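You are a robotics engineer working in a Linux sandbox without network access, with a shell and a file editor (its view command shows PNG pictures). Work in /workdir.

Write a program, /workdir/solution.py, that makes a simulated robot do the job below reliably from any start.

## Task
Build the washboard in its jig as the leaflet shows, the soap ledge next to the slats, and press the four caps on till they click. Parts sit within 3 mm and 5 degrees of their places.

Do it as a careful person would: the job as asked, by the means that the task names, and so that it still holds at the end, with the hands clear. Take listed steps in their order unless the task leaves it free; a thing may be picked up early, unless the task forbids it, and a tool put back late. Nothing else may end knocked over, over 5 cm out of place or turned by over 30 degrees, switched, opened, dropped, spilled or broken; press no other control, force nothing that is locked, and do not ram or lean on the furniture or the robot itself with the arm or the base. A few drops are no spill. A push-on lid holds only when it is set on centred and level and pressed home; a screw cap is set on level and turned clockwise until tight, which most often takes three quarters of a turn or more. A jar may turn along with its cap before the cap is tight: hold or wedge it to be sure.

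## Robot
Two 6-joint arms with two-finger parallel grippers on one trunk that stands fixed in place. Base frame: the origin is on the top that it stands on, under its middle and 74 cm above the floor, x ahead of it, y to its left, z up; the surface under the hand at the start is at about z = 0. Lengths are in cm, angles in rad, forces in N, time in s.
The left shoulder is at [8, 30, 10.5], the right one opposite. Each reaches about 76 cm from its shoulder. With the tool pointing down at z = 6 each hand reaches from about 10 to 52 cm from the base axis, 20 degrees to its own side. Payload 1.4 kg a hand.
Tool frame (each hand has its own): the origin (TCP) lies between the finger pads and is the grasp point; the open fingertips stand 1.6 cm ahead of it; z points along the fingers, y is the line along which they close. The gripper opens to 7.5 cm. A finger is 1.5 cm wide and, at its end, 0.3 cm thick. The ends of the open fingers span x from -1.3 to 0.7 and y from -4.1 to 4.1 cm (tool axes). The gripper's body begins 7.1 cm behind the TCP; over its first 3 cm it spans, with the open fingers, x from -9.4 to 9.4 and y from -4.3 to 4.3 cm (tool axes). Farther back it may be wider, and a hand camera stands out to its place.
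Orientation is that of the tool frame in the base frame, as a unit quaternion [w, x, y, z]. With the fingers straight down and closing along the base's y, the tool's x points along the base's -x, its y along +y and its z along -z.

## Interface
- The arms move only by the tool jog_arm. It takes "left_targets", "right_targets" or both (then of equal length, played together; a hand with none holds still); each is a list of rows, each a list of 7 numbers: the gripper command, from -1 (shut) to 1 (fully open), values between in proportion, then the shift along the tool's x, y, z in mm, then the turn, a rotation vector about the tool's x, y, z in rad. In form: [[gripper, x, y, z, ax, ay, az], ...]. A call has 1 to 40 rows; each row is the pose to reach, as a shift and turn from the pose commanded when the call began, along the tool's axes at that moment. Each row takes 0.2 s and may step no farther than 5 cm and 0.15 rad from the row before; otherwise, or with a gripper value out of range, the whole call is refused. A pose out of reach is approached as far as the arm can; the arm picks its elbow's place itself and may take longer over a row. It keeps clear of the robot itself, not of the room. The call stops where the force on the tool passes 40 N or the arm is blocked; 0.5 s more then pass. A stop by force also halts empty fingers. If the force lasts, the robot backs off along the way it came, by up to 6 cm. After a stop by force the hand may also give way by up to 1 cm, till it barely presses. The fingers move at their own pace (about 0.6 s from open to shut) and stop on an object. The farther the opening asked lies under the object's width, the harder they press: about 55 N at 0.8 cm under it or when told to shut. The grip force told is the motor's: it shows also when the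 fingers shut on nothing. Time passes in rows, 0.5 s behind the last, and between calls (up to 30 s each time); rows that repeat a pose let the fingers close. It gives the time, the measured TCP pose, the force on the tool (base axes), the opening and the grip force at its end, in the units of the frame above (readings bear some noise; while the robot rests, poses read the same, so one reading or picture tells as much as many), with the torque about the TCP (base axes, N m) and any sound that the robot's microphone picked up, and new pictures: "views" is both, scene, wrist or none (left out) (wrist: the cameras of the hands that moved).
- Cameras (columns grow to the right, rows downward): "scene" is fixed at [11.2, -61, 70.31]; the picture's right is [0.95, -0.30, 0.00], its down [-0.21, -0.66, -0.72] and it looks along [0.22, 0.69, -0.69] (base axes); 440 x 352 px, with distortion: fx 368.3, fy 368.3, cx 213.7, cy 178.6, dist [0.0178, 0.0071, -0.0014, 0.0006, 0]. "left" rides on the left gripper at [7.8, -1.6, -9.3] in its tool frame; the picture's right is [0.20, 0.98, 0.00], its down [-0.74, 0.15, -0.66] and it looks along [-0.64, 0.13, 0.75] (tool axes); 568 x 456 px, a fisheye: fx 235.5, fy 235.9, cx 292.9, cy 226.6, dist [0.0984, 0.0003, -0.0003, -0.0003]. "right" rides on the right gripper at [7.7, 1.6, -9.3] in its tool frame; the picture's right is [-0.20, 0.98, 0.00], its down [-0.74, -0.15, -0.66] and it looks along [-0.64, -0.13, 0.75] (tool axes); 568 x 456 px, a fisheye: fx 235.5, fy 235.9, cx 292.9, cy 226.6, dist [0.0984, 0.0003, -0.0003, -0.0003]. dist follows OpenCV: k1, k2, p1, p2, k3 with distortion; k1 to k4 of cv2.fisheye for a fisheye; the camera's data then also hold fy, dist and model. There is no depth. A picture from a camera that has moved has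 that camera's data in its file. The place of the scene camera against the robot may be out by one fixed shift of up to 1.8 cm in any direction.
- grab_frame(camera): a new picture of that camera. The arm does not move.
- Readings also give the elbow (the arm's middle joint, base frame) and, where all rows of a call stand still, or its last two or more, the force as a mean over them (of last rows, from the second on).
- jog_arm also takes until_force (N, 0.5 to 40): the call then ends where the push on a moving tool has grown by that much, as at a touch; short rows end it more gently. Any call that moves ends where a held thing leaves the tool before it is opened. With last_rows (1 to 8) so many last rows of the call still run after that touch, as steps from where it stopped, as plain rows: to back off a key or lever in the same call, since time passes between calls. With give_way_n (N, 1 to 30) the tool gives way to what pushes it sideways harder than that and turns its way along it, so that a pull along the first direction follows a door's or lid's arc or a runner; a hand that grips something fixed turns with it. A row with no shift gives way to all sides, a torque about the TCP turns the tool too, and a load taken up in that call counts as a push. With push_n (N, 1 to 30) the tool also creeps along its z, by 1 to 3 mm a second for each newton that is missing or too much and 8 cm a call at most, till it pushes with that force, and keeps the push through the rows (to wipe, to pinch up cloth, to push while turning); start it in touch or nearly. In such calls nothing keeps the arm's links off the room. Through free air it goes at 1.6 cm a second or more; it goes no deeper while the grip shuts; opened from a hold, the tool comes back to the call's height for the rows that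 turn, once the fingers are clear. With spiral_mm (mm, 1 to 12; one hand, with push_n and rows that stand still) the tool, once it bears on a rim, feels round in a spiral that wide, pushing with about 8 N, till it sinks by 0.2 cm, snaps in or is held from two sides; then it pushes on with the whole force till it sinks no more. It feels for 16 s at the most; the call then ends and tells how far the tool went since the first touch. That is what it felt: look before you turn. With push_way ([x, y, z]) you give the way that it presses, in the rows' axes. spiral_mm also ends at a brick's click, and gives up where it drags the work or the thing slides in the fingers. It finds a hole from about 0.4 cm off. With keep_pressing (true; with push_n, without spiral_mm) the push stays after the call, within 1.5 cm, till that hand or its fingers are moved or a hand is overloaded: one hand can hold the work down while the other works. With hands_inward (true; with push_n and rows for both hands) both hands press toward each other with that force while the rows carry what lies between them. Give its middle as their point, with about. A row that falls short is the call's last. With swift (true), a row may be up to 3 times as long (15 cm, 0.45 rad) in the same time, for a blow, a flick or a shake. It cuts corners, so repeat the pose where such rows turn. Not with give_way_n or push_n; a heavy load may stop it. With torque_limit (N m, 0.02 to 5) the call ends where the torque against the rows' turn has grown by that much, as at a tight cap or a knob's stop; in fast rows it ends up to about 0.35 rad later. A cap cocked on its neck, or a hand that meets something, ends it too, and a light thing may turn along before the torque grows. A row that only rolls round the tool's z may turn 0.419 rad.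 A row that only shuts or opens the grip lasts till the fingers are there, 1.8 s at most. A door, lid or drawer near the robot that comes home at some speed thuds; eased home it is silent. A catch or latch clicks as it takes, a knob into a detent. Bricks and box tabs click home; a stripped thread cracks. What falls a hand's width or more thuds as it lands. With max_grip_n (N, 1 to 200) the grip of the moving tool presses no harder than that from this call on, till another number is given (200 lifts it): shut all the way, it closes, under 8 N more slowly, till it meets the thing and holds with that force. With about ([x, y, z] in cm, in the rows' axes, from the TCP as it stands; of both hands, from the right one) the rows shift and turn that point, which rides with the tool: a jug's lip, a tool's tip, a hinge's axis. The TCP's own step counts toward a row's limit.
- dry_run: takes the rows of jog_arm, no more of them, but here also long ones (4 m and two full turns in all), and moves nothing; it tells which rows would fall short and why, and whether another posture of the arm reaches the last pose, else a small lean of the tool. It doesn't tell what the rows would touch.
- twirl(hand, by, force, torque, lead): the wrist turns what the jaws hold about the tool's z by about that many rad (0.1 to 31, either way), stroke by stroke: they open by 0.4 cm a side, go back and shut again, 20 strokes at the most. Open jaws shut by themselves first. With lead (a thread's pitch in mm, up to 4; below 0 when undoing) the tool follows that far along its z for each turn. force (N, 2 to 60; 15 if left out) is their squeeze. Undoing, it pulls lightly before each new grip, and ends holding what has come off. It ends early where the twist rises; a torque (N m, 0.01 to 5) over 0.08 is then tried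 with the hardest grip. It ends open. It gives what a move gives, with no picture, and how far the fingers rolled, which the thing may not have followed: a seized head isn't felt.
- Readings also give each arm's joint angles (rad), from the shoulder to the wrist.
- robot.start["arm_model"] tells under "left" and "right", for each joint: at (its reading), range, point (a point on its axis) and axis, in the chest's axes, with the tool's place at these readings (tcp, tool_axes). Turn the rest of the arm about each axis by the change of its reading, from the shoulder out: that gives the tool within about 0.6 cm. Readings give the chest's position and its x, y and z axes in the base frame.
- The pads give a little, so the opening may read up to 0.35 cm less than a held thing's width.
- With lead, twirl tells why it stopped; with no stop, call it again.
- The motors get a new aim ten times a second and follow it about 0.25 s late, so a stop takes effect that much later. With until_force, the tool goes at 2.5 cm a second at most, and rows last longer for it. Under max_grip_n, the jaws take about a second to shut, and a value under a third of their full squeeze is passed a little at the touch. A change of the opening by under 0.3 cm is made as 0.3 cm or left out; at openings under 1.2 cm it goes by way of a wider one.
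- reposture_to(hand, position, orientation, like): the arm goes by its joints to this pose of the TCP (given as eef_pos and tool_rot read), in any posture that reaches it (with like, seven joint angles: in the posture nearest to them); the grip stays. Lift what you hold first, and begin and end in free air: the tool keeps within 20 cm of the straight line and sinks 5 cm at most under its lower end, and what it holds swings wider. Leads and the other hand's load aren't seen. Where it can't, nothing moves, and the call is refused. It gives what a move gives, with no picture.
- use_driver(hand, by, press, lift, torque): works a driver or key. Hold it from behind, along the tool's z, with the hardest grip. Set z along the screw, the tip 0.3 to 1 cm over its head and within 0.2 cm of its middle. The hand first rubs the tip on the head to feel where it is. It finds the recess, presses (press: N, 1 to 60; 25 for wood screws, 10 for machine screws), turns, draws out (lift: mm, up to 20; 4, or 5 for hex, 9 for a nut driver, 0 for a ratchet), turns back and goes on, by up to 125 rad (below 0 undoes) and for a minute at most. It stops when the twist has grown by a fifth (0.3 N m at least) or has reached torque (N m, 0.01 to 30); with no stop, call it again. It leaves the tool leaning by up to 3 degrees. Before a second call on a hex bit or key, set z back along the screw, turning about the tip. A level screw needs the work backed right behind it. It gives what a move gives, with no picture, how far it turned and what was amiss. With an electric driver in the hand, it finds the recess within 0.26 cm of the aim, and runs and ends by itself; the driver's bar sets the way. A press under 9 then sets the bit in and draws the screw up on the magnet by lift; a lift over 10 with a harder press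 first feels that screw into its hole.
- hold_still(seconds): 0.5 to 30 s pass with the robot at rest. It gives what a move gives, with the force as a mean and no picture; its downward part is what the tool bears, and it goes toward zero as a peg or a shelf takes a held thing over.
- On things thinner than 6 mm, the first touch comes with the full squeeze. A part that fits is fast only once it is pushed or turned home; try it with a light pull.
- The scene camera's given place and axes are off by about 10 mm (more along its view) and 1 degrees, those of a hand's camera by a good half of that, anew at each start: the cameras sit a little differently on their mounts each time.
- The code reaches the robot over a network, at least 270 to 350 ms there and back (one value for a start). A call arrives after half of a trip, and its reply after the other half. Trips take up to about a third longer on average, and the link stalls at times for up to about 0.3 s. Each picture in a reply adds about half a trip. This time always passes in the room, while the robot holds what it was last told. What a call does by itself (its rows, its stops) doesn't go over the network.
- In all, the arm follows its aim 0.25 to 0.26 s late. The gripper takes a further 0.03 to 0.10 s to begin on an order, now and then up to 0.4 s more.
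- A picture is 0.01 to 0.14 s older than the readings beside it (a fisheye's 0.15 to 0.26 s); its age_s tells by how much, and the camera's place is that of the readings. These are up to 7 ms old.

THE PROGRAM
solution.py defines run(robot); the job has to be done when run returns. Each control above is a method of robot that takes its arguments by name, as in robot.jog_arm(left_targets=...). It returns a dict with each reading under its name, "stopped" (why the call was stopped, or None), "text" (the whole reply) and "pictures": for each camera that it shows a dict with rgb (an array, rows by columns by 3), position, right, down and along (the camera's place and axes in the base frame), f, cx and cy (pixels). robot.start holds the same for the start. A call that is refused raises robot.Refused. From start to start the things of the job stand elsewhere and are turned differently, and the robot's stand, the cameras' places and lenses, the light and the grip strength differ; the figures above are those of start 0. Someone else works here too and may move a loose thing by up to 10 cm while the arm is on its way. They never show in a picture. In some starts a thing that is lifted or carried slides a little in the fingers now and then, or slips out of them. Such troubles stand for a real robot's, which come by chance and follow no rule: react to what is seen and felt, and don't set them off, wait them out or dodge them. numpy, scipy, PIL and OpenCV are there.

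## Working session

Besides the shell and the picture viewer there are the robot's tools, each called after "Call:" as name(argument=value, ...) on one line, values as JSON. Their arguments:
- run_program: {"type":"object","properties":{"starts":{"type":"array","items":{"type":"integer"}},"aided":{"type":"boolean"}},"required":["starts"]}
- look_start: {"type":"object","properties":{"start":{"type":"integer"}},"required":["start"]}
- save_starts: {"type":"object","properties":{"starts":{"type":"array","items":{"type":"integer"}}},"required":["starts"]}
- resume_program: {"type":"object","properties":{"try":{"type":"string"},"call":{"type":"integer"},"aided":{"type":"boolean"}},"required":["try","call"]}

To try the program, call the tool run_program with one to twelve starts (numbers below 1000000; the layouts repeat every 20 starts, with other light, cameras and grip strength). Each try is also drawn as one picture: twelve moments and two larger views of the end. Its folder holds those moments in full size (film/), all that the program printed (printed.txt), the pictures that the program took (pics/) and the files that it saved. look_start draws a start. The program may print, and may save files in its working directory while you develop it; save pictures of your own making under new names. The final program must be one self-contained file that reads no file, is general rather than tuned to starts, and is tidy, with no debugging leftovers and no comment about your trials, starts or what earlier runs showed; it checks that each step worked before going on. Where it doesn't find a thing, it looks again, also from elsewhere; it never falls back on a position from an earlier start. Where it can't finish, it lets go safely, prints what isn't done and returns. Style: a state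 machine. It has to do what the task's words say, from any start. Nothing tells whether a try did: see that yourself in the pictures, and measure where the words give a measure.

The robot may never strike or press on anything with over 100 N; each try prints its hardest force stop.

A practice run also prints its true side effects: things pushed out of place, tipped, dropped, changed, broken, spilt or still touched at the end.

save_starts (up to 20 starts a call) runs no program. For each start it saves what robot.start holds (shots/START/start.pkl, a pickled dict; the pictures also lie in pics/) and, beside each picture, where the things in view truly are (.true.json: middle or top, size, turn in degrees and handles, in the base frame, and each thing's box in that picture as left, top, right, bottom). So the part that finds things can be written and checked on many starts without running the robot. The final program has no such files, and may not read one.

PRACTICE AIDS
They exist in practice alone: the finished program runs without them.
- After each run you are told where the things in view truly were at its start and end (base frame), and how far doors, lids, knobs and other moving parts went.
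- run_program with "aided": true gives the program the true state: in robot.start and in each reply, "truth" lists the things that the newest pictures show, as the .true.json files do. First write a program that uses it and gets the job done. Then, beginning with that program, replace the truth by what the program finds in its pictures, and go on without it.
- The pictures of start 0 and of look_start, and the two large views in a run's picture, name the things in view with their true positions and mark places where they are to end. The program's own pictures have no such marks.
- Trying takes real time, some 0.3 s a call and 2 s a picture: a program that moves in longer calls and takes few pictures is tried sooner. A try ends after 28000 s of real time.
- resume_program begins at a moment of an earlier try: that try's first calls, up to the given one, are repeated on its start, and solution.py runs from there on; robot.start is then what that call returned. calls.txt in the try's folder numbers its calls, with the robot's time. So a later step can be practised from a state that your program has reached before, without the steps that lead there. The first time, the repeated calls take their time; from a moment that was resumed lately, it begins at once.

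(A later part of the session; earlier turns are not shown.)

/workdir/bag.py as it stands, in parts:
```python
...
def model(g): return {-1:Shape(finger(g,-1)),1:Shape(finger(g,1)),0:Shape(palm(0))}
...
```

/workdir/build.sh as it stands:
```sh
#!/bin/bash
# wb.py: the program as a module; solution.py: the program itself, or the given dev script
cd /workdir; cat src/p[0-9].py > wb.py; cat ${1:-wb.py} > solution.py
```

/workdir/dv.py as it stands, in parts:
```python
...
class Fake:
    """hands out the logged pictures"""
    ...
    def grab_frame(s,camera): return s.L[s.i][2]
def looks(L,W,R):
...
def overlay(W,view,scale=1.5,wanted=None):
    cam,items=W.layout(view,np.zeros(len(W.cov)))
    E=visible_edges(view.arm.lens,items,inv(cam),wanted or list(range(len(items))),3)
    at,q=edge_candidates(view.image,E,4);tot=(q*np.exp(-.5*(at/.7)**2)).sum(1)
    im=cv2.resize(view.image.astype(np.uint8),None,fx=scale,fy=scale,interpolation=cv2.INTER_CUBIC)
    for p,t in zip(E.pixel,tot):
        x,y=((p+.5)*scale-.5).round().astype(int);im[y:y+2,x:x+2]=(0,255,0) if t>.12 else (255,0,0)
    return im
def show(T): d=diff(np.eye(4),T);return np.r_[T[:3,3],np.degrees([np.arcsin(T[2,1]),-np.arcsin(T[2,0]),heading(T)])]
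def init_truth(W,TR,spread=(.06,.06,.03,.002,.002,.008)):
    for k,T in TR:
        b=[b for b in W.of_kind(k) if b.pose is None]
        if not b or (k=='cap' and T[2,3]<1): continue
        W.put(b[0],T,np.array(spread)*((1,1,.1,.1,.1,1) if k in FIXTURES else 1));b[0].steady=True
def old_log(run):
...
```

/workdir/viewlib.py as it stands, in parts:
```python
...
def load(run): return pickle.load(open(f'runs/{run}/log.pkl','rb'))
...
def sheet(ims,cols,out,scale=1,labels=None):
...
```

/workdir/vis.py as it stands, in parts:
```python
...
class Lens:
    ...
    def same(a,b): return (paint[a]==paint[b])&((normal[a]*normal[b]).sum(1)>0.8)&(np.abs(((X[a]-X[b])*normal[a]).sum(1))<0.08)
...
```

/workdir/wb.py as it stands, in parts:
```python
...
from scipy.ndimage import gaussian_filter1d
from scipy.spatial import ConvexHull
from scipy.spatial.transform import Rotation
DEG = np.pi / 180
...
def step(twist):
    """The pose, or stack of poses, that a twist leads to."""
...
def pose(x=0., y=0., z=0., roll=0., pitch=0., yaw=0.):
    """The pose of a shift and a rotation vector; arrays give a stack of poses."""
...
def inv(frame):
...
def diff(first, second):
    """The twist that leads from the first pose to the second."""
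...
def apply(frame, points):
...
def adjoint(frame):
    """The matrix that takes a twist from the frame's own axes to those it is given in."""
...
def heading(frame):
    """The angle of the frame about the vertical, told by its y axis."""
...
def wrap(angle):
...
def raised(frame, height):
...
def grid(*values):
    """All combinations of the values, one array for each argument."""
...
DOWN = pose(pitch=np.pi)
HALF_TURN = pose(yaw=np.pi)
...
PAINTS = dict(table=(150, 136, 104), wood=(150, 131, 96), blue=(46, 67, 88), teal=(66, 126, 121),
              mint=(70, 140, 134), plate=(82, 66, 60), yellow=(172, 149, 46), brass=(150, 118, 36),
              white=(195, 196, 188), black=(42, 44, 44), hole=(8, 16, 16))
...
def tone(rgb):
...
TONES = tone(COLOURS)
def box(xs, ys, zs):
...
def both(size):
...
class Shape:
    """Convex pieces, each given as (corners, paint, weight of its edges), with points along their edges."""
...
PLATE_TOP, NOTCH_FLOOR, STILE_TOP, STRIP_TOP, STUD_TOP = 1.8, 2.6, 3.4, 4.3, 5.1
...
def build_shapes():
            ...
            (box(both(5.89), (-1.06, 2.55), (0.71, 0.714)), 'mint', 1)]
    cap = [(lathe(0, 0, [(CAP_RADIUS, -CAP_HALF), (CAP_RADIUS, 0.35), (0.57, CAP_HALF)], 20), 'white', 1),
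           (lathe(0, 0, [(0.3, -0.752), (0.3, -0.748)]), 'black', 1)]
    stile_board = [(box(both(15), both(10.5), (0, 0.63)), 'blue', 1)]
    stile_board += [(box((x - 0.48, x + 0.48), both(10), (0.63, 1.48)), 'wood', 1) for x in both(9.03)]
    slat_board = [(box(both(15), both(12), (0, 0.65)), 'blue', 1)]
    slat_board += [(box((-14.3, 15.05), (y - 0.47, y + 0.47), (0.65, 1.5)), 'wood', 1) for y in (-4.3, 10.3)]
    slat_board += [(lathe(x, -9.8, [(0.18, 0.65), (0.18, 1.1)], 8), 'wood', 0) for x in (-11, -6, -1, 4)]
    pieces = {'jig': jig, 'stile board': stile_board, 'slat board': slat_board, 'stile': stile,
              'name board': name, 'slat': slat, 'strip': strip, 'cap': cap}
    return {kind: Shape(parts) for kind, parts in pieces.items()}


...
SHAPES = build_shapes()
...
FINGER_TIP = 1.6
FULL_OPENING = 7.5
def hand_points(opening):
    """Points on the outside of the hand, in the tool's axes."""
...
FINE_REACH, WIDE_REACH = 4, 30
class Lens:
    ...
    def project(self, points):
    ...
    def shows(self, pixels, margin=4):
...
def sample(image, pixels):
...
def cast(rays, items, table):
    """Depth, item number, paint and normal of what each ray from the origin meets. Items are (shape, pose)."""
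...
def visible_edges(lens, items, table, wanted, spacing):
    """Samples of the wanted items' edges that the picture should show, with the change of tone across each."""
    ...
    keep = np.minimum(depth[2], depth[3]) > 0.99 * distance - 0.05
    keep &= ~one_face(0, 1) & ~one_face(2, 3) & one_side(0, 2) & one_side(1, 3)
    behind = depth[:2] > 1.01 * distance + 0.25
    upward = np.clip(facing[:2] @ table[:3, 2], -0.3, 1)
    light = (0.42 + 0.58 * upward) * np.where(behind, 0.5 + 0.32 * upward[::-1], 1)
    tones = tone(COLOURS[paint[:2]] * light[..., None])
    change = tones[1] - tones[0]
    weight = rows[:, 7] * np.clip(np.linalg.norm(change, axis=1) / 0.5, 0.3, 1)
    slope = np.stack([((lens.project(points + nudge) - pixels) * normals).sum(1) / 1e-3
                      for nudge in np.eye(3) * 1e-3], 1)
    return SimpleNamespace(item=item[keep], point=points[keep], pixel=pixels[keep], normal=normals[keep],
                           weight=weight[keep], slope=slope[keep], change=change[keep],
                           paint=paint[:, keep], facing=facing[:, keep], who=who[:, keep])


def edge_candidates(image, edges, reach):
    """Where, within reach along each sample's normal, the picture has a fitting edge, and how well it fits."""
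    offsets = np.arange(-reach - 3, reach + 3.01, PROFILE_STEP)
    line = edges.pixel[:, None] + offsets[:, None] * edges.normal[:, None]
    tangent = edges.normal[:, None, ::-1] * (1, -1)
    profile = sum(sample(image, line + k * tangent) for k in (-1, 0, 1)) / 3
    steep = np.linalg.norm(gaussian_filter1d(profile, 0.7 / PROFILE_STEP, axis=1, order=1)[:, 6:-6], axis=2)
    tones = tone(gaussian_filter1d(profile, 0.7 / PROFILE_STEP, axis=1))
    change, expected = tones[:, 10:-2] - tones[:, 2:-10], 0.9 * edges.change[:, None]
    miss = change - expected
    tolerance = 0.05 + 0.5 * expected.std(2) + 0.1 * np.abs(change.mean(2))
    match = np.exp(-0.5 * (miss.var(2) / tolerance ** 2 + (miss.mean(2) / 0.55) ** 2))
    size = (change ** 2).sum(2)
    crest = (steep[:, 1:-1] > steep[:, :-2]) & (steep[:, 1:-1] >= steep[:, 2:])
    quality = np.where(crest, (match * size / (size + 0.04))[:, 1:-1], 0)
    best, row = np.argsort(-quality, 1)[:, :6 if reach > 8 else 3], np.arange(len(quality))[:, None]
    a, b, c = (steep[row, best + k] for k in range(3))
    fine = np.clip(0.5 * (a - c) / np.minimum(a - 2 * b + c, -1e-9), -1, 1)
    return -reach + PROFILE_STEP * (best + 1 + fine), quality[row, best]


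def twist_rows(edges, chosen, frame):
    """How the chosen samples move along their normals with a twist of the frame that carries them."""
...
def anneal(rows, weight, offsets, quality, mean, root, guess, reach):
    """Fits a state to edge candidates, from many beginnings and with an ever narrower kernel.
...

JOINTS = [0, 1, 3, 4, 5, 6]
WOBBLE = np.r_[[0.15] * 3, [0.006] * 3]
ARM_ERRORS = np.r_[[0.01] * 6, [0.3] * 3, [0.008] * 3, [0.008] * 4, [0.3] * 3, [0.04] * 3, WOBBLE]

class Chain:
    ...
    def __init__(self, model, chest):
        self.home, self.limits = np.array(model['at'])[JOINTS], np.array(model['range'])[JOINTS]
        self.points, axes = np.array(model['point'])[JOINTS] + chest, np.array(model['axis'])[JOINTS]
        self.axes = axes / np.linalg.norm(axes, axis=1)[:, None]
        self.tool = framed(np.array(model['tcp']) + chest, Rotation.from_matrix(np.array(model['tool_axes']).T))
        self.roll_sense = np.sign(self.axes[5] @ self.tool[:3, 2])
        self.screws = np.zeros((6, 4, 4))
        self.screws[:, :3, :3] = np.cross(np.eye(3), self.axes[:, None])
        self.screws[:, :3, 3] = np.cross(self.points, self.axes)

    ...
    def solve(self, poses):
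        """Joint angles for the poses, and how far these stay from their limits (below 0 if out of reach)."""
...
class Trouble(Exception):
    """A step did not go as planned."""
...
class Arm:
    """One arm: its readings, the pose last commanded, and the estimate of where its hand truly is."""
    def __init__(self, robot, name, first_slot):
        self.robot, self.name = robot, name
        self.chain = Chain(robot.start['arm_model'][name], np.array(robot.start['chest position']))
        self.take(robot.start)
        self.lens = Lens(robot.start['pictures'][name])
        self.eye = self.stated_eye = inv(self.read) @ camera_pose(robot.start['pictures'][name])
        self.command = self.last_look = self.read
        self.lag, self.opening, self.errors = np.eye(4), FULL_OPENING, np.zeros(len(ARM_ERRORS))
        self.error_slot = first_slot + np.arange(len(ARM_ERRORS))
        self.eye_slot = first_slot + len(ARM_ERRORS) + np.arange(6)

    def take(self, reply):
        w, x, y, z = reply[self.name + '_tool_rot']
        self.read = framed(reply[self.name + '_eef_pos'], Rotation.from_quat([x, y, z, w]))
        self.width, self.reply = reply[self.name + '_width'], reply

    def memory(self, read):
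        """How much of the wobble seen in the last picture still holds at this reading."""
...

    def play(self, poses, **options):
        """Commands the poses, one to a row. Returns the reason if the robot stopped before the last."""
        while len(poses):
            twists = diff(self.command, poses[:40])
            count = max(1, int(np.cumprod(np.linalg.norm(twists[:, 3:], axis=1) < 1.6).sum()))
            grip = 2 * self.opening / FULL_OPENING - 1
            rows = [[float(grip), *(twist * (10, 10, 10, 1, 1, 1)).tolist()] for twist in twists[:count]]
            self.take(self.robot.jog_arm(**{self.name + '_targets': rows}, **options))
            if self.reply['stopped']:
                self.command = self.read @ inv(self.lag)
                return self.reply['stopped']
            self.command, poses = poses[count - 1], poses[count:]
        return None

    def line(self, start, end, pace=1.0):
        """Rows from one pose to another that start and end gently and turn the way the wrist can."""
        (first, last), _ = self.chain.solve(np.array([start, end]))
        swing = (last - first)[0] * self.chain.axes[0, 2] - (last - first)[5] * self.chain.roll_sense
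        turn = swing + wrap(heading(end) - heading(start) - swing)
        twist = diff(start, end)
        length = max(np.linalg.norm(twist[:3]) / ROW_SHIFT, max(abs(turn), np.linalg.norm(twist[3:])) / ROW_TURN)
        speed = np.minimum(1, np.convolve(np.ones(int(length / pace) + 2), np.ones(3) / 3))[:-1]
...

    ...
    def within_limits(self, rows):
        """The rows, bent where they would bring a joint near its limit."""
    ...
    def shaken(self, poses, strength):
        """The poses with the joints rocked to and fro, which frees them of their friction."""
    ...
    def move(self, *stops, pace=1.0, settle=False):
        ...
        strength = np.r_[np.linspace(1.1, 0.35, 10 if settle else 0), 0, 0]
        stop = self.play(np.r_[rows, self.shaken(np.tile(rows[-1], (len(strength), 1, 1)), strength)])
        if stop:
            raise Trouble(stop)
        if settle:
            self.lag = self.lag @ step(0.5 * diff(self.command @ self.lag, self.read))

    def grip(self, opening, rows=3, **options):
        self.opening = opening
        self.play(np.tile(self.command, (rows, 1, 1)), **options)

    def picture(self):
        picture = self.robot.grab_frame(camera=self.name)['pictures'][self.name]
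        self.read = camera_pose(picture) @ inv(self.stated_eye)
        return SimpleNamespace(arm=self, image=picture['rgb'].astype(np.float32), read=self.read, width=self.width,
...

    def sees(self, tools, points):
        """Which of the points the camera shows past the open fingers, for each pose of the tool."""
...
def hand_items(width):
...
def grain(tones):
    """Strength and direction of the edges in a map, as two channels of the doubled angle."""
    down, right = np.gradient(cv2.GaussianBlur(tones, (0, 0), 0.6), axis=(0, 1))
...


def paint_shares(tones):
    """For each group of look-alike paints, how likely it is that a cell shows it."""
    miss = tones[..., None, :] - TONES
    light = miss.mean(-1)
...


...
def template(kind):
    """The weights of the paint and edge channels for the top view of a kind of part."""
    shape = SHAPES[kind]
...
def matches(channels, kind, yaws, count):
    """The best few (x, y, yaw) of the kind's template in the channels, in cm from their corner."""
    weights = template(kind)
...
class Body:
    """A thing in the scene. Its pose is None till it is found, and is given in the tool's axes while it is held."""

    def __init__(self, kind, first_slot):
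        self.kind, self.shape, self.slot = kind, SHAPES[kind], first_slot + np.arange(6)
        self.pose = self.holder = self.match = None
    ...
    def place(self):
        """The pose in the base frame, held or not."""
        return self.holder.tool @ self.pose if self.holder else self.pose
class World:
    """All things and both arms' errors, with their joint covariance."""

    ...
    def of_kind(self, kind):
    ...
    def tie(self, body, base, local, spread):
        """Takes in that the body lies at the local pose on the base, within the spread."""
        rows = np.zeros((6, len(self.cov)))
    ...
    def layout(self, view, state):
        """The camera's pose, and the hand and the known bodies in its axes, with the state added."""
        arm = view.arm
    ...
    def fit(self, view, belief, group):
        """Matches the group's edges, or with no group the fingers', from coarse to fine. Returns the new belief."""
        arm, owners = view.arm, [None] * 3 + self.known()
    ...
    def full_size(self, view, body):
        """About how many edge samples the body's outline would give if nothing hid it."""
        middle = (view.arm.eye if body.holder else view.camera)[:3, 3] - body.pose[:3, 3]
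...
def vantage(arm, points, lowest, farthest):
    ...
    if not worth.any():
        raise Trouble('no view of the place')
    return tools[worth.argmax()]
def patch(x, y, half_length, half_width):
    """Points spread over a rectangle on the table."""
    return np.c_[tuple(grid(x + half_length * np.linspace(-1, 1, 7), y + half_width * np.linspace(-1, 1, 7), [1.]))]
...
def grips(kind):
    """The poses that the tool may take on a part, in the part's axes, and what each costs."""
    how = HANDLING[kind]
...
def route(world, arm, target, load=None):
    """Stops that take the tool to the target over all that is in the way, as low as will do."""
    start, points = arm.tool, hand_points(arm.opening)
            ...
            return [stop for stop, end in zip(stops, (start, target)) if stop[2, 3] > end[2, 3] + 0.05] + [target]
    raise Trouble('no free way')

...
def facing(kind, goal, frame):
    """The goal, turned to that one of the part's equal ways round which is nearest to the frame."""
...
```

```bash
cd /workdir && cp -r src src_v1 && python - <<'EOF'
s=open('src/p2.py').read()
s=s.replace('''    slope = np.stack([((lens''','''    doubt = np.where(((who[:2] < 0) & (depth[:2] > distance + 5)).any(0), 3., 1.)
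    slope = np.stack([((lens''')
s=s.replace('''weight=weight[keep], slope=slope[keep], change=change[keep],
                           paint=paint[:, keep], facing=facing[:, keep], who=who[:, keep])''','''weight=weight[keep], slope=slope[keep], change=change[keep], doubt=doubt[keep])''')
s=s.replace("    miss = change - expected\n","    miss = (change - expected) / edges.doubt[:, None, None]\n")
open('src/p2.py','w').write(s)

s=open('src/p3.py').read()
s=s.replace("        self.points, axes = np.array(model['point'])","        self.limits[2, 0] = LEAST_ELBOW_BEND\n        self.points, axes = np.array(model['point'])")
s=s.replace("JOINTS = [0, 1, 3, 4, 5, 6]\n","JOINTS = [0, 1, 3, 4, 5, 6]\nLEAST_ELBOW_BEND = 0.4\n")
open('src/p3.py','w').write(s)

s=open('src/p4.py').read()
s=s.replace("        self.robot, self.name = robot, name\n","        self.robot, self.name, self.heard, self.load = robot, name, '', None\n")
s=s.replace("        self.width, self.reply = reply[self.name + '_width'], reply\n","""        self.width, self.push = reply[self.name + '_width'], reply[self.name + '_contact_force'][2]
        self.push = reply.get(self.name + '_mean force', (0, 0, self.push))[2]
        self.heard += reply.get('heard') or ''
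""")
a=s.index("    def play(");b=s.index("    def line(")
s=s[:a]+'''    def holds(self, kind):
        return -0.45 < self.width - HANDLING[kind].width < 0.25

    def play(self, poses):
        """Commands the poses, one to a row."""
        while len(poses):
            twists = diff(self.command, poses[:40])
            count = max(1, int(np.cumprod(np.linalg.norm(twists[:, 3:], axis=1) < 1.6).sum()))
            grip = 2 * self.opening / FULL_OPENING - 1
            rows = [[float(grip), *(twist * (10, 10, 10, 1, 1, 1)).tolist()] for twist in twists[:count]]
            reply = self.robot.jog_arm(**{self.name + '_targets': rows})
            self.take(reply)
            if reply['stopped']:
                self.command = self.read @ inv(self.lag)
                raise Trouble(reply['stopped'])
            self.command, poses = poses[count - 1], poses[count:]
            if self.load and not self.holds(self.load.kind):
                raise Trouble('the part has left the fingers')

'''+s[b:]
s=s.replace('''        stop = self.play(np.r_[rows, self.shaken(np.tile(rows[-1], (len(strength), 1, 1)), strength)])
        if stop:
            raise Trouble(stop)
''','''        self.play(np.r_[rows, self.shaken(np.tile(rows[-1], (len(strength), 1, 1)), strength)])
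''')
s=s.replace('''    def grip(self, opening, rows=3, **options):
        self.opening = opening
        self.play(np.tile(self.command, (rows, 1, 1)), **options)
''','''    def grip(self, opening):
        self.opening = opening
        self.play(np.tile(self.command, (3, 1, 1)))
''')
s=s.replace('''        picture = self.robot.grab_frame(camera=self.name)['pictures'][self.name]
''','''        reply = self.robot.grab_frame(camera=self.name)
        picture = reply['pictures'][self.name]
        self.heard += reply.get('heard') or ''
''')
open('src/p4.py','w').write(s)
EOF
cat > src/p5.py <<'EOF'


# ---------------------------------------------------------------- the estimate of the scene

FIXTURES = ('jig', 'stile board', 'slat board')
INVENTORY = {'jig': 1, 'stile board': 1, 'slat board': 1, 'strip': 2, 'name board': 1, 'stile': 2, 'slat': 5, 'cap': 4}
EYE_ERRORS = np.r_[[0.55] * 3, [0.006] * 3]
DRIFT = np.array([0.01, 0.01, 0.002, 1e-4, 1e-4, 5e-4])
CHANCE = 0.4


class Body:
    """A thing in the scene. Its pose is None till it is found, and is given in the tool's axes while it is held.

    jump is how far it may have moved since the last picture, or None if it is taken to lie still.
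    """

    def __init__(self, kind, first_slot):
        self.kind, self.shape, self.slot = kind, SHAPES[kind], first_slot + np.arange(6)
        self.pose = self.holder = self.match = self.jump = self.last_seen = None
        self.built_in, self.searches = False, 0

    @property
    def place(self):
        """The pose in the base frame, held or not."""
        return self.holder.tool @ self.pose if self.holder else self.pose


def tally(weight, met):
    """How many edge samples there are, the share of them that is met, and how far that exceeds chance."""
    return SimpleNamespace(size=weight.sum(), support=weight @ met / (weight.sum() + 1e-9),
                           evidence=weight @ (met - CHANCE))


class World:
    """All things and both arms' errors, with their joint covariance."""

    def __init__(self, robot):
        own = np.r_[ARM_ERRORS, EYE_ERRORS]
        self.arms = [Arm(robot, name, number * len(own)) for number, name in enumerate(('left', 'right'))]
        kinds = [kind for kind, count in INVENTORY.items() for _ in range(count)]
        self.bodies = [Body(kind, 2 * len(own) + 6 * number) for number, kind in enumerate(kinds)]
        self.jig = self.bodies[0]
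        self.cov = np.diag(np.r_[own, own, np.ones(6 * len(kinds))] ** 2)

    def known(self):
        return [body for body in self.bodies if body.pose is not None]

    def missing(self):
        return [body for body in self.bodies if body.pose is None]

    def lying(self, without=None):
        """Shape and pose of all known things that no hand holds."""
        return [(body.shape, body.pose) for body in self.known() if not body.holder and body is not without]

    def fade(self, slot, keep, spread):
        self.cov[slot] *= keep
        self.cov[:, slot] *= keep
        self.cov[slot, slot] += np.square(spread)

    def put(self, body, frame, spread, jump=None, holder=None):
        for arm in self.arms:
            arm.load = body if arm is holder else None if arm.load is body else arm.load
        body.pose, body.jump, body.holder = frame, jump, holder
        self.fade(body.slot, 0, spread)

    def lose(self, body):
        body.last_seen, body.searches = body.place[:2, 3], 0
        self.put(body, None, 1)

    def prior(self):
        return np.zeros(len(self.cov)), np.linalg.cholesky(self.cov + 1e-12 * np.eye(len(self.cov)))

    def correct(self, state, cov):
        for arm in self.arms:
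            arm.errors, arm.eye = arm.errors + state[arm.error_slot], arm.eye @ step(state[arm.eye_slot])
        for body in self.known():
            body.pose = body.pose @ step(state[body.slot])
        self.cov = cov

    def commit(self, view, belief):
        state, root = belief
        self.correct(state, root @ root.T)
        view.camera = self.layout(view)[0]

    def tie(self, body, base, local, spread):
        """Takes in that the body lies at the local pose on the base, within the spread."""
        rows = np.zeros((6, len(self.cov)))
        rows[:, body.slot], rows[:, base.slot] = np.eye(6), -adjoint(inv(local))
        gain = self.cov @ rows.T @ np.linalg.inv(rows @ self.cov @ rows.T + np.diag(np.square(spread)))
        cov = self.cov - gain @ rows @ self.cov
        self.correct(-gain @ diff(base.pose @ local, body.pose), (cov + cov.T) / 2)

    def layout(self, view, state=None):
        """The camera's pose, and the hand and the known bodies in its axes, with the state added."""
        arm, state = view.arm, np.zeros(len(self.cov)) if state is None else state
        eye = arm.eye @ step(state[arm.eye_slot])
        camera = view.read @ step(view.basis @ (arm.errors + state[arm.error_slot])) @ eye
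        items = [(shape, inv(eye) @ frame) for shape, frame in hand_items(view.width)]
        items += [(body.shape, inv(eye if body.holder else camera) @ body.pose @ step(state[body.slot]))
                  for body in self.known()]
        return camera, items

    def fit(self, view, belief, group):
        """Matches the group's edges, or with no group the fingers', from coarse to fine."""
        arm, owners = view.arm, [None] * 3 + self.known()
        wanted = [owners.index(body) for body in group] or [0, 1]
        fitted, reach = belief, WIDE_REACH
        while True:
            camera, items = self.layout(view, fitted[0])
            edges = visible_edges(arm.lens, items, inv(camera), wanted, 3 if reach < 8 else 5)
            if len(edges.item) < 8:
                fitted, met, edges.weight = belief, 0 * edges.weight, 0 * edges.weight
                break
            rows = np.zeros((len(edges.item), len(self.cov)))
            rows[:, arm.eye_slot] = -twist_rows(edges, slice(None), np.eye(4))
            for number, body in zip(wanted, group):
                chosen = edges.item == number
                rows[np.ix_(chosen, body.slot)] = twist_rows(edges, chosen, items[number][1])
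                if not body.holder:
                    carried = rows[np.ix_(chosen, arm.eye_slot)] @ adjoint(inv(arm.eye)) @ view.basis
                    rows[np.ix_(chosen, arm.error_slot)] = carried
            doubt = np.percentile(np.linalg.norm(rows @ belief[1], axis=1), 80)
            reach = reach if reach == FINE_REACH else int(np.clip(4 * doubt, FINE_REACH + 2, reach))
            offsets, quality = edge_candidates(view.image, edges, reach)
            *fitted, met = anneal(rows, edges.weight, offsets + (rows @ fitted[0])[:, None], quality,
                                  *belief, fitted[0], reach)
            if reach == FINE_REACH:
                break
            reach = max(FINE_REACH, reach // 3)
        return SimpleNamespace(belief=fitted, edges=edges, met=met, match=tally(edges.weight, met),
                               matches=[tally(edges.weight * (edges.item == number), met) for number in wanted])

    def follow(self, view, belief, group, slot, jump, content):
        """Fits the group and, unless its support is enough to be content, again as if the slot had jumped."""
        fit = self.fit(view, belief, group)
        if fit.match.support < content:
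            wider = self.fit(view, (belief[0], np.c_[belief[1], np.eye(len(self.cov))[:, slot] * jump]), group)
            if wider.match.evidence > fit.match.evidence + 1.5 + 0.04 * fit.match.size:
                fit = wider
        for body, match in zip(group, fit.matches):
            body.match = match
        return fit.belief if fit.match.support > (0.3 if group[0].holder else CHANCE) else belief

    def look(self, arm):
        """Takes a picture and brings the estimate up to date with it. Parts that it belies are lost."""
        view = arm.picture()
        wobble, keep = arm.error_slot[-6:], arm.memory(view.read)
        arm.errors[-6:] *= keep
        arm.last_look = view.read
        self.fade(wobble, keep, WOBBLE * np.sqrt(1 - keep ** 2))
        for body in self.known():
            self.fade(body.slot, 1, DRIFT)
        belief = self.prior()
        if view.width > FULL_OPENING - 0.2:
            belief = self.fit(view, belief, []).belief
        still = [body for body in self.known() if body.jump is None]
        if still:
            belief = self.follow(view, belief, still, wobble, 4 * WOBBLE, 0.55)
        for body in self.known():
            if body.jump is not None:
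                belief = self.follow(view, belief, [body], body.slot, body.jump, 1)
        self.commit(view, belief)
        for body in self.known():
            loose = body.kind not in FIXTURES and not body.holder and not body.built_in
            if loose and body.match.support < 0.25 and body.match.size > max(12, 0.5 * full_size(view, body)):
                self.lose(body)
        return view


def full_size(view, body):
    """About how many edge samples the body's outline would give if nothing hid it."""
    distance = np.linalg.norm((view.camera - body.pose)[:3, 3])
    return 2 * (body.shape.high - body.shape.low)[:2].sum() * view.arm.lens.focal[0] / distance / 3


# ---------------------------------------------------------------- searching a picture

CELL = 0.25
BENCH = np.array([[4., -64.], [62., 56.]])
LOOKALIKES = [('wood', 'table'), ('blue',), ('teal', 'mint'), ('plate',), ('yellow',), ('white',)]
PAINT_GROUPS = np.array([[name in names for names in LOOKALIKES] for name in PAINTS])
HOME = {'stile': 'stile board', 'strip': 'stile board', 'name board': 'slat board', 'slat': 'slat board',
        'cap': 'slat board'}
FIXTURE_SPREAD = np.array([1.5, 1.5, 0.01, 5e-4, 5e-4, 0.06])
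PART_SPREAD = np.array([0.6, 0.5, 0.4, 0.05, 0.04, 0.04])
CAP_SPREAD = np.array([0.4, 0.4, 0.4, 0.01, 0.01, 0.01])
SKIN = 0.1


def grain(tones):
    """Strength and direction of the edges in a map, as two channels of the doubled angle."""
    down, right = np.gradient(cv2.GaussianBlur(tones, (0, 0), 0.6), axis=(0, 1))
    pair = np.dstack([(right ** 2 - down ** 2).sum(2), 2 * (right * down).sum(2)])
    return cv2.GaussianBlur(pair / (np.linalg.norm(pair, axis=2, keepdims=True) + 0.01), (0, 0), 1.0)


def paint_shares(tones):
    """For each group of look-alike paints, how likely it is that a cell shows it."""
    miss = tones[..., None, :] - TONES
    light = miss.mean(-1)
    likely = np.exp(-0.5 * (3 * miss.var(-1) / 0.12 ** 2 + (light / np.where(light < 0, 0.5, 0.35)) ** 2))
    return likely / (likely.sum(-1, keepdims=True) + 0.01) @ PAINT_GROUPS


def from_above(points, items):
    """Height and paint of the highest thing over each (x, y)."""
    middle = points.reshape(-1, 2).mean(0)
    eye = inv(pose(*middle, 2000))
    rays = np.c_[points.reshape(-1, 2) - middle, np.full(points.size // 2, -2000.)] / 2000
    depth, _, paint, _ = cast(rays, [(shape, eye @ frame) for shape, frame in items], eye)
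    return (2000 - depth).reshape(points.shape[:-1]), paint.reshape(points.shape[:-1])


@functools.cache
def template(kind):
    """The weights of the paint and edge channels for the top view of a kind of part."""
    half = int(np.hypot(*SHAPES[kind].high[:2]) / CELL) + 5
    y, x = (np.indices((2 * half + 1,) * 2) - half) * CELL
    height, paint = from_above(np.dstack([x, y]), [(SHAPES[kind], pose(z=1))])
    inside = height > 0.1
    ring = (cv2.dilate(np.uint8(inside), np.ones((7, 7))) > 0) & ~inside
    masks = PAINT_GROUPS[paint] & inside[..., None]
    areas = masks.sum((0, 1))
    paints = (masks / np.maximum(areas, 1) - ring[..., None] / ring.sum()) * np.sqrt(areas) / np.sqrt(areas).sum()
    edges = grain(np.dstack([0.4 * height, TONES[paint]]))
    return np.dstack([paints, 2 * edges / np.linalg.norm(edges, axis=2).sum()]).astype(np.float32)


def new_places(world, view):
    """A picture that is 1 where no edge of a known thing runs, and 0 where one does."""
    camera, items = world.layout(view)
    mask = np.ones(view.image.shape[:2], np.float32)
    for pixel in visible_edges(view.arm.lens, items, inv(camera), range(len(items)), 1.5).pixel.round().astype(int):
        cv2.circle(mask, tuple(pixel.tolist()), 2, 0, -1)
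    return mask


def top_view(world, view, fresh, height, corners):
    """Paint and edge channels of what the known things don't explain in the picture, laid onto a level plane."""
    y, x = np.mgrid[corners[0, 1]:corners[1, 1]:CELL, corners[0, 0]:corners[1, 0]:CELL]
    local = apply(inv(view.camera), np.dstack([x, y, np.full(x.shape, height)]))
    pixels, distance = view.arm.lens.project(local), np.linalg.norm(local, axis=2)
    tones = tone(sample(cv2.GaussianBlur(view.image, (0, 0), 0.8), pixels))
    _, who, paint, _ = cast((local / distance[..., None]).reshape(-1, 3), world.layout(view)[1], inv(view.camera))
    hand = cv2.dilate(np.uint8((who >= 0) & (who < 3)).reshape(x.shape), np.ones((3, 3))) > 0
    shown = view.arm.lens.shows(pixels) & ~hand & (distance < 3 * (view.camera[2, 3] - height))
    channels = [paint_shares(tones) * ~PAINT_GROUPS[paint.reshape(x.shape)],
                grain(tones) * sample(fresh, pixels)[..., None]]
    return (np.dstack(channels) * shown[..., None]).astype(np.float32)


def matches(channels, kind, yaws, count):
    """The best few (x, y, yaw) of the kind's template in the channels, in cm from their corner."""
    weights = template(kind)
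    used = np.flatnonzero(np.abs(weights).sum((0, 1)) > 0)
    size, half = len(weights), len(weights) // 2
    full = [cv2.getOptimalDFTSize(max(size, side + half)) for side in channels.shape[:2]]
    spectra = rfft2(channels[..., used], full, axes=(0, 1))
    scores = []
    for yaw in yaws:
        spin = cv2.getRotationMatrix2D((half, half), -yaw / DEG, 1)
        turned = np.dstack([cv2.warpAffine(weights[..., k], spin, (size, size)) for k in used])
        turned[..., -2:] = turned[..., -2:] @ pose(yaw=2 * yaw)[:2, :2].T
        score = irfft2((spectra * rfft2(turned[::-1, ::-1], full, axes=(0, 1))).sum(2), full)
        scores.append(score[half:half + channels.shape[0], half:half + channels.shape[1]])
    scores, found = np.array(scores), []
    for _ in range(count):
        turn, row, column = np.unravel_index(scores.argmax(), scores.shape)
        if scores[turn, row, column] < 0.15:
            break
        found.append((column * CELL, row * CELL, yaws[turn]))
        alike = np.abs(wrap(2 * (yaws - yaws[turn]))) < 24 * DEG
        scores[alike, max(0, row - 6):row + 7, max(0, column - 6):column + 7] = 0
    return found


def stances(kind):
    """The turns that leave a part's top view much the same."""
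    if kind == 'cap':
        lying = pose(yaw=np.arange(12) * 30 * DEG) @ pose(pitch=np.pi / 2)
        return [np.eye(4), DOWN, *lying]
    return [np.eye(4), HALF_TURN] if kind in ('stile', 'name board') else [np.eye(4)]


def resting(world, body, frame):
    """The pose in which the body would rest on the known things, at the frame's place and heading."""
    if body.kind in FIXTURES:
        return frame
    if body.kind == 'cap':
        floor = from_above(frame[None, :2, 3], world.lying(body))[0][0] + SKIN
        return raised(frame, floor - apply(frame, body.shape.points)[:, 2].min())
    x, y = grid(np.linspace(-1, 1, 57) * (body.shape.high[0] - 0.2), np.linspace(-0.6, 0.6, 3) * body.shape.high[1])
    floor = from_above(apply(frame, np.c_[x, y, 0 * x])[:, :2], world.lying(body))[0] + SKIN
    height, slope = linprog([1, 0], -np.c_[np.ones(len(x)), x], -floor, bounds=(None, None)).x
    return raised(frame, height - frame[2, 3]) @ pose(pitch=-np.arctan(slope))


def locate(world, view, body, guesses):
    """Fits the body from each (x, y, yaw) in each of its stances, and keeps the best fit if it is convincing."""
    spread = FIXTURE_SPREAD if body.kind in FIXTURES else CAP_SPREAD if body.kind == 'cap' else PART_SPREAD
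    before, cov, results = body.pose, world.cov.copy(), []
    body.pose = None
    fresh = new_places(world, view)
    for (x, y, yaw), stance in itertools.product(guesses, stances(body.kind)):
        guess = resting(world, body, pose(x, y, yaw=yaw) @ stance)
        world.put(body, guess, spread, body.jump)
        fit = world.fit(view, world.prior(), [body])
        match = tally(fit.edges.weight * (sample(fresh, fit.edges.pixel[None])[0] > 0.5), fit.met)
        found = guess @ step(fit.belief[0][body.slot])
        apart = body.kind in FIXTURES or clearance(world.lying(body), found, body.shape.outline, 0) > -0.35
        if apart and match.support > 0.52 and match.size > 0.4 * full_size(view, body):
            results.append((match, fit.belief, guess))
    body.pose, world.cov = before, cov
    if results:
        body.match, belief, body.pose = max(results, key=lambda result: result[0].evidence)
        world.commit(view, belief)
    return bool(results)


def search_area(world, body):
    """The corners of the part of the bench where a missing body is to be looked for."""
    homes = [board.pose[:2, 3] for board in world.known() if board.kind == HOME.get(body.kind)]
    if body.kind in FIXTURES or body.searches:
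        return BENCH
    middles = homes if body.last_seen is None else [body.last_seen]
    return np.clip(middles[0] + (-24, 24) * np.ones((2, 1)).T.T.reshape(2, 1).T.reshape(1, 2).T, *BENCH) if middles else None


def search(world, view):
    """Looks for all missing things in the picture."""
    tried = []
    for body in world.missing():
        area = search_area(world, body)
        if area is None or (body.kind, area.tolist()) in tried:
            continue
        fixture = body.kind in FIXTURES
        height = 1.7 if body.kind in ('jig', 'cap') else 0.7 if fixture else 2.5
        yaws = np.arange(-45, 46, 3) if fixture else np.zeros(1) if body.kind == 'cap' else np.arange(-90, 90, 4)
        channels = top_view(world, view, new_places(world, view), height, area)
        guesses = [np.add(found, (*area[0], 0)) for found in matches(channels, body.kind, yaws * DEG, 3)]
        if not locate(world, view, body, guesses):
            tried.append((body.kind, area.tolist()))
EOF
python - <<'EOF'
s=open('/workdir/src/p5.py').read()
a=s.index("    return np.clip(middles[0] + (-24, 24)");b=s.index("\n",a)
s=s[:a]+"    return np.clip([middles[0] - 24, middles[0] + 24], *BENCH) if middles else None"+s[b:]
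open('/workdir/src/p5.py','w').write(s)
s=open('/workdir/src/p1.py').read()
s=s.replace("from scipy.spatial import ConvexHull","from scipy.optimize import linprog\nfrom scipy.spatial import ConvexHull")
s+='''

def clearance(items, frames, points, limit):
    """How far the points, carried by each of the frames, stay from the table and the items, up to the limit."""
    points = apply(frames, points)
    flat = points.reshape(-1, 3)
    distances = [shape.distance(apply(inv(frame), flat), limit) for shape, frame in items]
    return np.min(distances + [np.minimum(flat[:, 2], limit)], 0).reshape(points.shape[:-1]).min(-1)
'''
open('/workdir/src/p1.py','w').write(s)
EOF
cat > src/p6.py <<'EOF'


# ---------------------------------------------------------------- planning

def handling(width, y, tip, spots, best, turns, entry, drop=0.):
    """How a kind of part is handled.

    The fingers span the width, about y, with their tips at the height tip and at one of the spots along the part,
    preferably near best. It fits its seat in so many turns, first meets it from the height entry, and is let go
    from the height drop.
    """
    return SimpleNamespace(**locals())


HANDLING = {
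    'stile': handling(2.4, 0., 0.25, (-10.6, -6.2, -3.2, -0.2, 2.8, 5.8), -5., 1, 0.8),
    'name board': handling(1.1, -2., 1., np.arange(-4.5, 4.6, 1.5), -0.5, 1, 0.8),
    'slat': handling(1.2, 0., 1., np.arange(-4.5, 4.6, 1.5), -0.5, 2, 0.8),
    'strip': handling(2.4, 0., 0.25, np.arange(-10.4, 4, 3), -4., 2, 1.7, 0.4),
    'cap': handling(1.8, 0., -0.4, (0.,), 0., 24, 0.8),
}
PITCHES = np.array([-20, -10, 0, 8, 16, 24, 30]) * DEG
LEAFLET = Shape([(np.vstack([box((16.3, 50), both(30), [0]), box((34, 50), both(30), [30])]), 'white', 0)])
APPROACH_GAP, RELEASE_GAP = 1.4, 0.7
EASY_COST = 2.2
TIPPING_TURN = 60 * DEG
TRAVEL_HEIGHT, WARY_HEIGHT = 5.4, 8.5
BENCH_MIDDLE = (27, 0)


def obstacles(world, without=None):
    return world.lying(without) + [(LEAFLET, world.jig.pose)] * (world.jig.pose is not None)


def vantage(world, arm, points):
    """The reachable pose of the tool that shows the points best."""
    middle = points.mean(0)
    inward = (arm.chain.points[0] - middle) * (1, 1, 0)
    inward /= np.linalg.norm(inward)
    yaw, pitch, lean, back, height = grid(np.arange(-180, 180, 22.5) * DEG, np.array([-25, -10, 5]) * DEG,
                                          np.array([0, 12, 24]) * DEG, np.arange(-4, 25, 4), np.arange(12, 33, 4))
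    leaning = step(lean[:, None] * np.r_[0, 0, 0, np.cross(inward, (0, 0, 1))])
    tools = leaning @ pose(yaw=yaw) @ pose(pitch=-pitch) @ DOWN
    cameras = middle + back[:, None] * inward + height[:, None] * (0, 0, 1)
    tools[:, :3, 3] = cameras - tools[:, :3, :3] @ arm.eye[:3, 3]
    hand = apply(tools, hand_points(FULL_OPENING)[::6])
    fit = (hand[..., 2].min(1) > WARY_HEIGHT + 0.5) & (hand[..., 0].max(1) < 48) & (hand[..., 0].min(1) > 12)
    tools, cameras = tools[fit], cameras[fit]
    sight = cameras[:, None] - points
    distance = np.linalg.norm(sight, axis=2)
    worth = arm.sees(tools, points).mean(1) ** 2 * (sight[..., 2] / distance ** 1.5).mean(1)
    angles, slack = arm.chain.solve(tools)
    worth *= (slack > 0.12) / (1 + 0.05 * np.abs(angles - arm.chain.solve(arm.read)[0]).sum(1))
    for best in np.argsort(-worth)[:np.count_nonzero(worth)]:
        if clearance(obstacles(world), tools[best], hand_points(FULL_OPENING), 2.1) > 2:
            return tools[best]
    raise Trouble('no view of the place')


def patch(x, y, half_length, half_width):
    """Points spread over a rectangle on the table."""
    return np.c_[tuple(grid(x + half_length * np.linspace(-1, 1, 7), y + half_width * np.linspace(-1, 1, 7), [1.]))]


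def route(world, arm, target):
    """Stops that take the tool to the target over all that is in the way, as low as will do."""
    start, points, margin = arm.tool, hand_points(arm.opening), 1.5
    if arm.load:
        points, margin = np.vstack([points, apply(arm.load.pose, arm.load.shape.outline)]), 0.8
    far = np.abs(apply(start, points) - apply(target, points))[:, :2].max() > 3
    lowest = 0 if not far else WARY_HEIGHT if world.missing() else TRAVEL_HEIGHT
    for level in np.arange(min(start[2, 3], target[2, 3]), 24, 0.5):
        stops = [raised(end, max(0, level - end[2, 3])) for end in (start, target)]
        rows = arm.within_limits(arm.line(*stops, pace=0.5))
        if apply(rows, points)[..., 2].min() > lowest and clearance(obstacles(world), rows, points, 2).min() > margin:
            return [stop for stop, end in zip(stops, (start, target)) if stop[2, 3] > end[2, 3] + 0.05] + [target]
    raise Trouble('no free way')


def symmetries(kind):
    turns = HANDLING[kind].turns
    return pose(yaw=np.arange(turns) * 2 * np.pi / turns)


@functools.cache
def grips(kind):
    """The poses that the tool may take on a part, in the part's axes, and what each costs."""
    how = HANDLING[kind]
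    spot, flip, pitch = grid(how.spots, (0, np.pi)[:2 if how.turns == 1 else 1], PITCHES)
    tips = pose(spot, how.y, how.tip + 0.6 * np.abs(np.sin(pitch)), yaw=flip)
    cost = 0.12 * np.abs(spot * np.cos(flip) - how.best) + (np.abs(pitch - 4 * DEG) / (25 * DEG)) ** 2
    return tips @ pose(pitch=-pitch) @ DOWN @ pose(x=-0.1, z=-FINGER_TIP), cost


def stance_cost(world, arm, tools, body, gap):
    """What it costs to have the tool at each pose, about the body; infinite if out of reach or in collision."""
    shape, tools = tools.shape[:-2], tools.reshape(-1, 4, 4)
    slack = np.minimum(arm.chain.solve(tools)[1], arm.chain.solve(raised(tools, 2.5))[1] + 0.04)
    room, hand = np.full(len(tools), -1.), hand_points(HANDLING[body.kind].width + gap)
    room[slack > 0.1] = clearance(obstacles(world, body), tools[slack > 0.1], hand, 0.5)
    cost = 0.12 / np.maximum(slack - 0.05, 1e-3) + 10 * np.maximum(0.3 - room, 0)
    return np.where(room > 0.03, cost, np.inf).reshape(shape)


def cheapest(world, body, starts, goals, options, costs, purpose):
    """The cheapest plan for one hand to grip at one of the starts and let go at one of the goals, or None.

    The plan holds the grip in the body's axes and the pose in which the body is let go.
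    """
    picks, places, plans = starts[:, None] @ options, goals[:, None] @ options, []
    for arm in [body.holder] if body.holder else world.arms:
        picking = 0 * costs[None] if body.holder else stance_cost(world, arm, picks, body, APPROACH_GAP)
        placing = stance_cost(world, arm, places, body, RELEASE_GAP)
        total = costs + picking[:, None] + placing + 0.3 * np.abs(wrap(heading(picks)[:, None] - heading(places)))
        start, goal, option = np.unravel_index(total.argmin(), total.shape)
        shift = places[goal, option] @ inv(picks[start, option])
        plans.append(SimpleNamespace(arm=arm, body=body, purpose=purpose, cost=total.min(), end=shift @ body.place,
                                     grip=inv(body.place) @ picks[start, option]))
    best = min(plans, key=lambda plan: plan.cost)
    return best if np.isfinite(best.cost) else None


def plan_transfer(world, body, start, goal, purpose):
    turns = symmetries(body.kind)
    return cheapest(world, body, start @ turns, goal @ turns, *grips(body.kind), purpose)


def free_spots(world, body, near, yaw, count):
    """Poses in which the body would lie level and free on a fixture or the table, nearest to the place first."""
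    shape, long = body.shape, body.kind != 'cap'
    x, y, turn = grid(np.arange(16, 47, 3.), np.arange(-42, 43, 3.), np.arange(-90, 90, 15) * DEG if long else [0])
    order = np.argsort(np.hypot(x - near[0], y - near[1]) + 20 * np.abs(turn))[:1200]
    spots = pose(x[order], y[order], yaw=yaw + turn[order])
    along, across = grid(np.arange(-shape.high[0] - 1, shape.high[0] + 1.5, 0.6), np.linspace(-1, 1, 7))
    plan = apply(spots, np.c_[along, across * (shape.high[1] + 1.2), 0 * along])[..., :2]
    heights = from_above(plan, obstacles(world, body))[0]
    level = heights.max(1)
    flat = (level - heights[:, np.abs(along) < 6].min(1) < 0.05) & (level < PLATE_TOP)
    spots[:, 2, 3] = level + SKIN * (level > 0.3) - shape.low[2]
    return spots[flat][:count]


def plan_relay(world, body, goal, dearest):
    """A plan to set the body down where it can be gripped afresh and taken to the goal for less than dearest."""
    halfway = heading(body.pose) + wrap(heading(goal) - heading(body.pose)) / 2
    best, least = None, np.inf
    for spot in free_spots(world, body, BENCH_MIDDLE, halfway, 10):
        for way_round in [spot, spot @ HALF_TURN][:2 if HANDLING[body.kind].turns == 1 else 1]:
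            onward = plan_transfer(world, body, way_round, goal, 'seat')
            plan = onward and onward.cost < dearest and plan_transfer(world, body, body.pose, way_round, 'relay')
            if plan and plan.cost + onward.cost < least:
                best, least = plan, plan.cost + onward.cost
    return best


def plan_tipping(world, cap):
    """A plan to turn a tumbled cap so far towards upright that it falls on by itself when let go."""
    axis = cap.pose[:3, 2]
    yaws = np.arange(24) * 15 * DEG
    starts = pose(*cap.pose[:3, 3], yaw=yaws if axis[2] < -0.7 else np.arctan2(axis[1:2], axis[:1]))
    spots = free_spots(world, cap, cap.pose[:2, 3], 0, 6)
    goals = raised(spots[:, None] @ pose(yaw=yaws[::2]) @ pose(pitch=-TIPPING_TURN), 0.55).reshape(-1, 4, 4)
    flip, lean = grid((0, np.pi), np.arange(5, 56, 5) * DEG)
    options = pose(pitch=lean) @ pose(yaw=flip) @ DOWN @ pose(x=-0.1, z=0.3 - FINGER_TIP)
    return cheapest(world, cap, starts, goals, options, 3 * (lean - TIPPING_TURN / 2) ** 2, 'tip')


def plan_setting_down(world, body):
    """A plan to lay the held body down nearby."""
    spots = free_spots(world, body, body.place[:2, 3], heading(body.place), 40)
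    goals = (spots[:, None] @ pose(yaw=np.arange(24 if body.kind == 'cap' else 1) * 15 * DEG)).reshape(-1, 4, 4)
    return cheapest(world, body, body.place[None], goals, inv(body.pose)[None], np.zeros(1), 'relay')


def plan_step(world, bodies, goal):
    """The next move towards having one of the bodies at the goal, or None.

    A stile that has to be turned round goes first, while the jig is still free to lay it down on.
    """
    upright = [body for body in bodies if body.pose[2, 2] > 0.8]
    direct = [plan_transfer(world, body, body.pose, goal, 'seat') for body in upright]
    best = min(filter(None, direct), key=lambda plan: plan.cost, default=None)
    cost = best.cost if best else np.inf
    detours = [(body, np.inf) for body, plan in zip(upright, direct) if not plan and body.kind == 'stile']
    if cost > EASY_COST:
        detours += [(body, cost - 0.7) for body in sorted(upright, key=lambda body: body.pose[0, 3])[:2]]
    plans = (plan_relay(world, body, goal, dearest) for body, dearest in detours)
    tips = (plan_tipping(world, body) for body in bodies if body.kind == 'cap' and body not in upright)
    return next(filter(None, itertools.chain(plans, [best], tips)), None)
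EOF
./build.sh
cat > t4.py <<'EOF'
from dv import *
import wb,glob
ims=[]
_loc=wb.locate
def loc(W,view,b,G):
    t=time.time();ok=_loc(W,view,b,G)
    if V: print('    ',b.kind,[np.round([x,y,np.degrees(w)],0).tolist() for x,y,w in G],ok,show(b.pose) if ok else '',(int(b.match.size),round(b.match.size/full_size(view,b),2),round(b.match.support,2)) if ok else '','t %.1f'%(time.time()-t))
    if ok: b.first=(b.match.size/full_size(view,b),b.match.support)
    return ok
wb.locate=loc
V='-v' in sys.argv
def layout_of(run):
    import t7
    return t7.layout(int(run.split('start')[1])%20)
for run in [a for a in sys.argv[1:] if a!='-v']:
    run=glob.glob('runs/'+run+'*')[0][5:]
    L=load(run);R=Fake(L);W=World(R);TR=layout_of(run);t=time.time()
    for k,a in zip(range(6),looks(L,W,R)):
        view=W.look(a)
        if V: print('look',a.name,[(b.kind,int(b.match.size),round(b.match.support,2)) for b in W.known()])
        search(W,view);ims.append(overlay(W,view,1))
    out=[];j=[T for k,T in TR if k=='jig'][0];M=j@inv(W.jig.pose) if W.jig.pose is not None else np.eye(4)
    for k,T in TR:
        c=[b for b in W.known() if b.kind==k]
        b=min(c,key=lambda b:np.linalg.norm(b.pose[:3,3]-T[:3,3])) if c else None
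        if b is None: out.append(k+' MISSING');continue
        e=diff(T,M@b.pose);y=wrap(e[5]*(2 if k in('slat','strip') else 0 if k=='cap' else 1))
        if np.abs(e[:3]).max()>.5 or abs(y)>.06 or b.pose[2,2]<.99: out.append('%s off %s (%s)'%(k,e,show(b.pose)))
    F=np.array([b.first for b in W.known()])
    print(run,'%.0fs'%(time.time()-t),'min vis %.2f sup %.2f'%tuple(F.min(0)),[b.kind for b in W.missing()],out)
sheet(ims[-6:],3,'v/a.png')
EOF
sed -i 's/cam,items=W.layout(view,np.zeros(len(W.cov)))/cam,items=W.layout(view)/' dv.py
python - <<'EOF'
s=open('/workdir/dv.py').read()
s=s.replace("b=[b for b in W.of_kind(k) if b.pose is None]","b=[b for b in W.missing() if b.kind==k]").replace(";b[0].steady=True","")
open('/workdir/dv.py','w').write(s)
EOF
python t4.py 008_start0 -v
```

```text
look left []
     jig [[38.0, 2.0, 0.0], [38.0, -1.0, 3.0], [39.0, 0.0, 9.0]] True [38.5   2.74  0.   -0.    0.    0.83] (496, np.float64(1.8), np.float64(0.72)) t 0.2
     stile board [[39.0, -22.0, 0.0], [34.0, -22.0, 0.0], [35.0, -22.0, 0.0]] True [ 39.13 -21.78   0.     0.    -0.     0.76] (251, np.float64(1.19), np.float64(0.58)) t 0.1
     slat board [[39.0, 9.0, 3.0], [40.0, -23.0, 0.0], [37.0, 9.0, 3.0]] False   t 0.2
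     strip [[40.0, -11.0, 2.0], [38.0, -11.0, 2.0], [36.0, -11.0, 2.0]] False   t 0.1
     stile [[39.0, -12.0, -2.0], [41.0, -13.0, 2.0], [37.0, -13.0, 2.0]] False   t 0.3
look left [('jig', 211, np.float64(0.72)), ('stile board', 0, np.float64(0.0))]
     slat board [[38.0, 26.0, 0.0], [39.0, 23.0, 3.0], [38.0, 31.0, 3.0]] True [38.27 31.03 -0.    0.   -0.    1.82] (333, np.float64(1.31), np.float64(0.56)) t 0.2
     strip [] False   t 0.0
     name board [[31.0, 33.0, 2.0], [31.0, 37.0, 2.0], [33.0, 33.0, -2.0]] False   t 0.3
     stile [[37.0, -0.0, 10.0], [38.0, 1.0, -2.0], [36.0, 1.0, -2.0]] False   t 0.4
     slat [[33.0, 33.0, 2.0], [31.0, 33.0, 2.0], [29.0, 33.0, 2.0]] True [32.68 33.39  0.89 -2.35  0.15  1.36] (98, np.float64(1.07), np.float64(0.53)) t 0.1
     slat [[43.0, 22.0, 2.0], [42.0, 22.0, 2.0], [33.0, 21.0, 2.0]] True [32.52 21.59  0.64 -0.15  1.69  1.81] (96, np.float64(0.91), np.float64(0.63)) t 0.1
     slat [[44.0, 21.0, 2.0], [48.0, 22.0, 2.0], [46.0, 21.0, 2.0]] True [47.36 21.89  0.5   0.05  2.34  1.9 ] (67, np.float64(0.72), np.float64(0.6)) t 0.1
     slat [[31.0, 34.0, 2.0], [34.0, 35.0, 2.0], [32.0, 12.0, -2.0]] False   t 0.2
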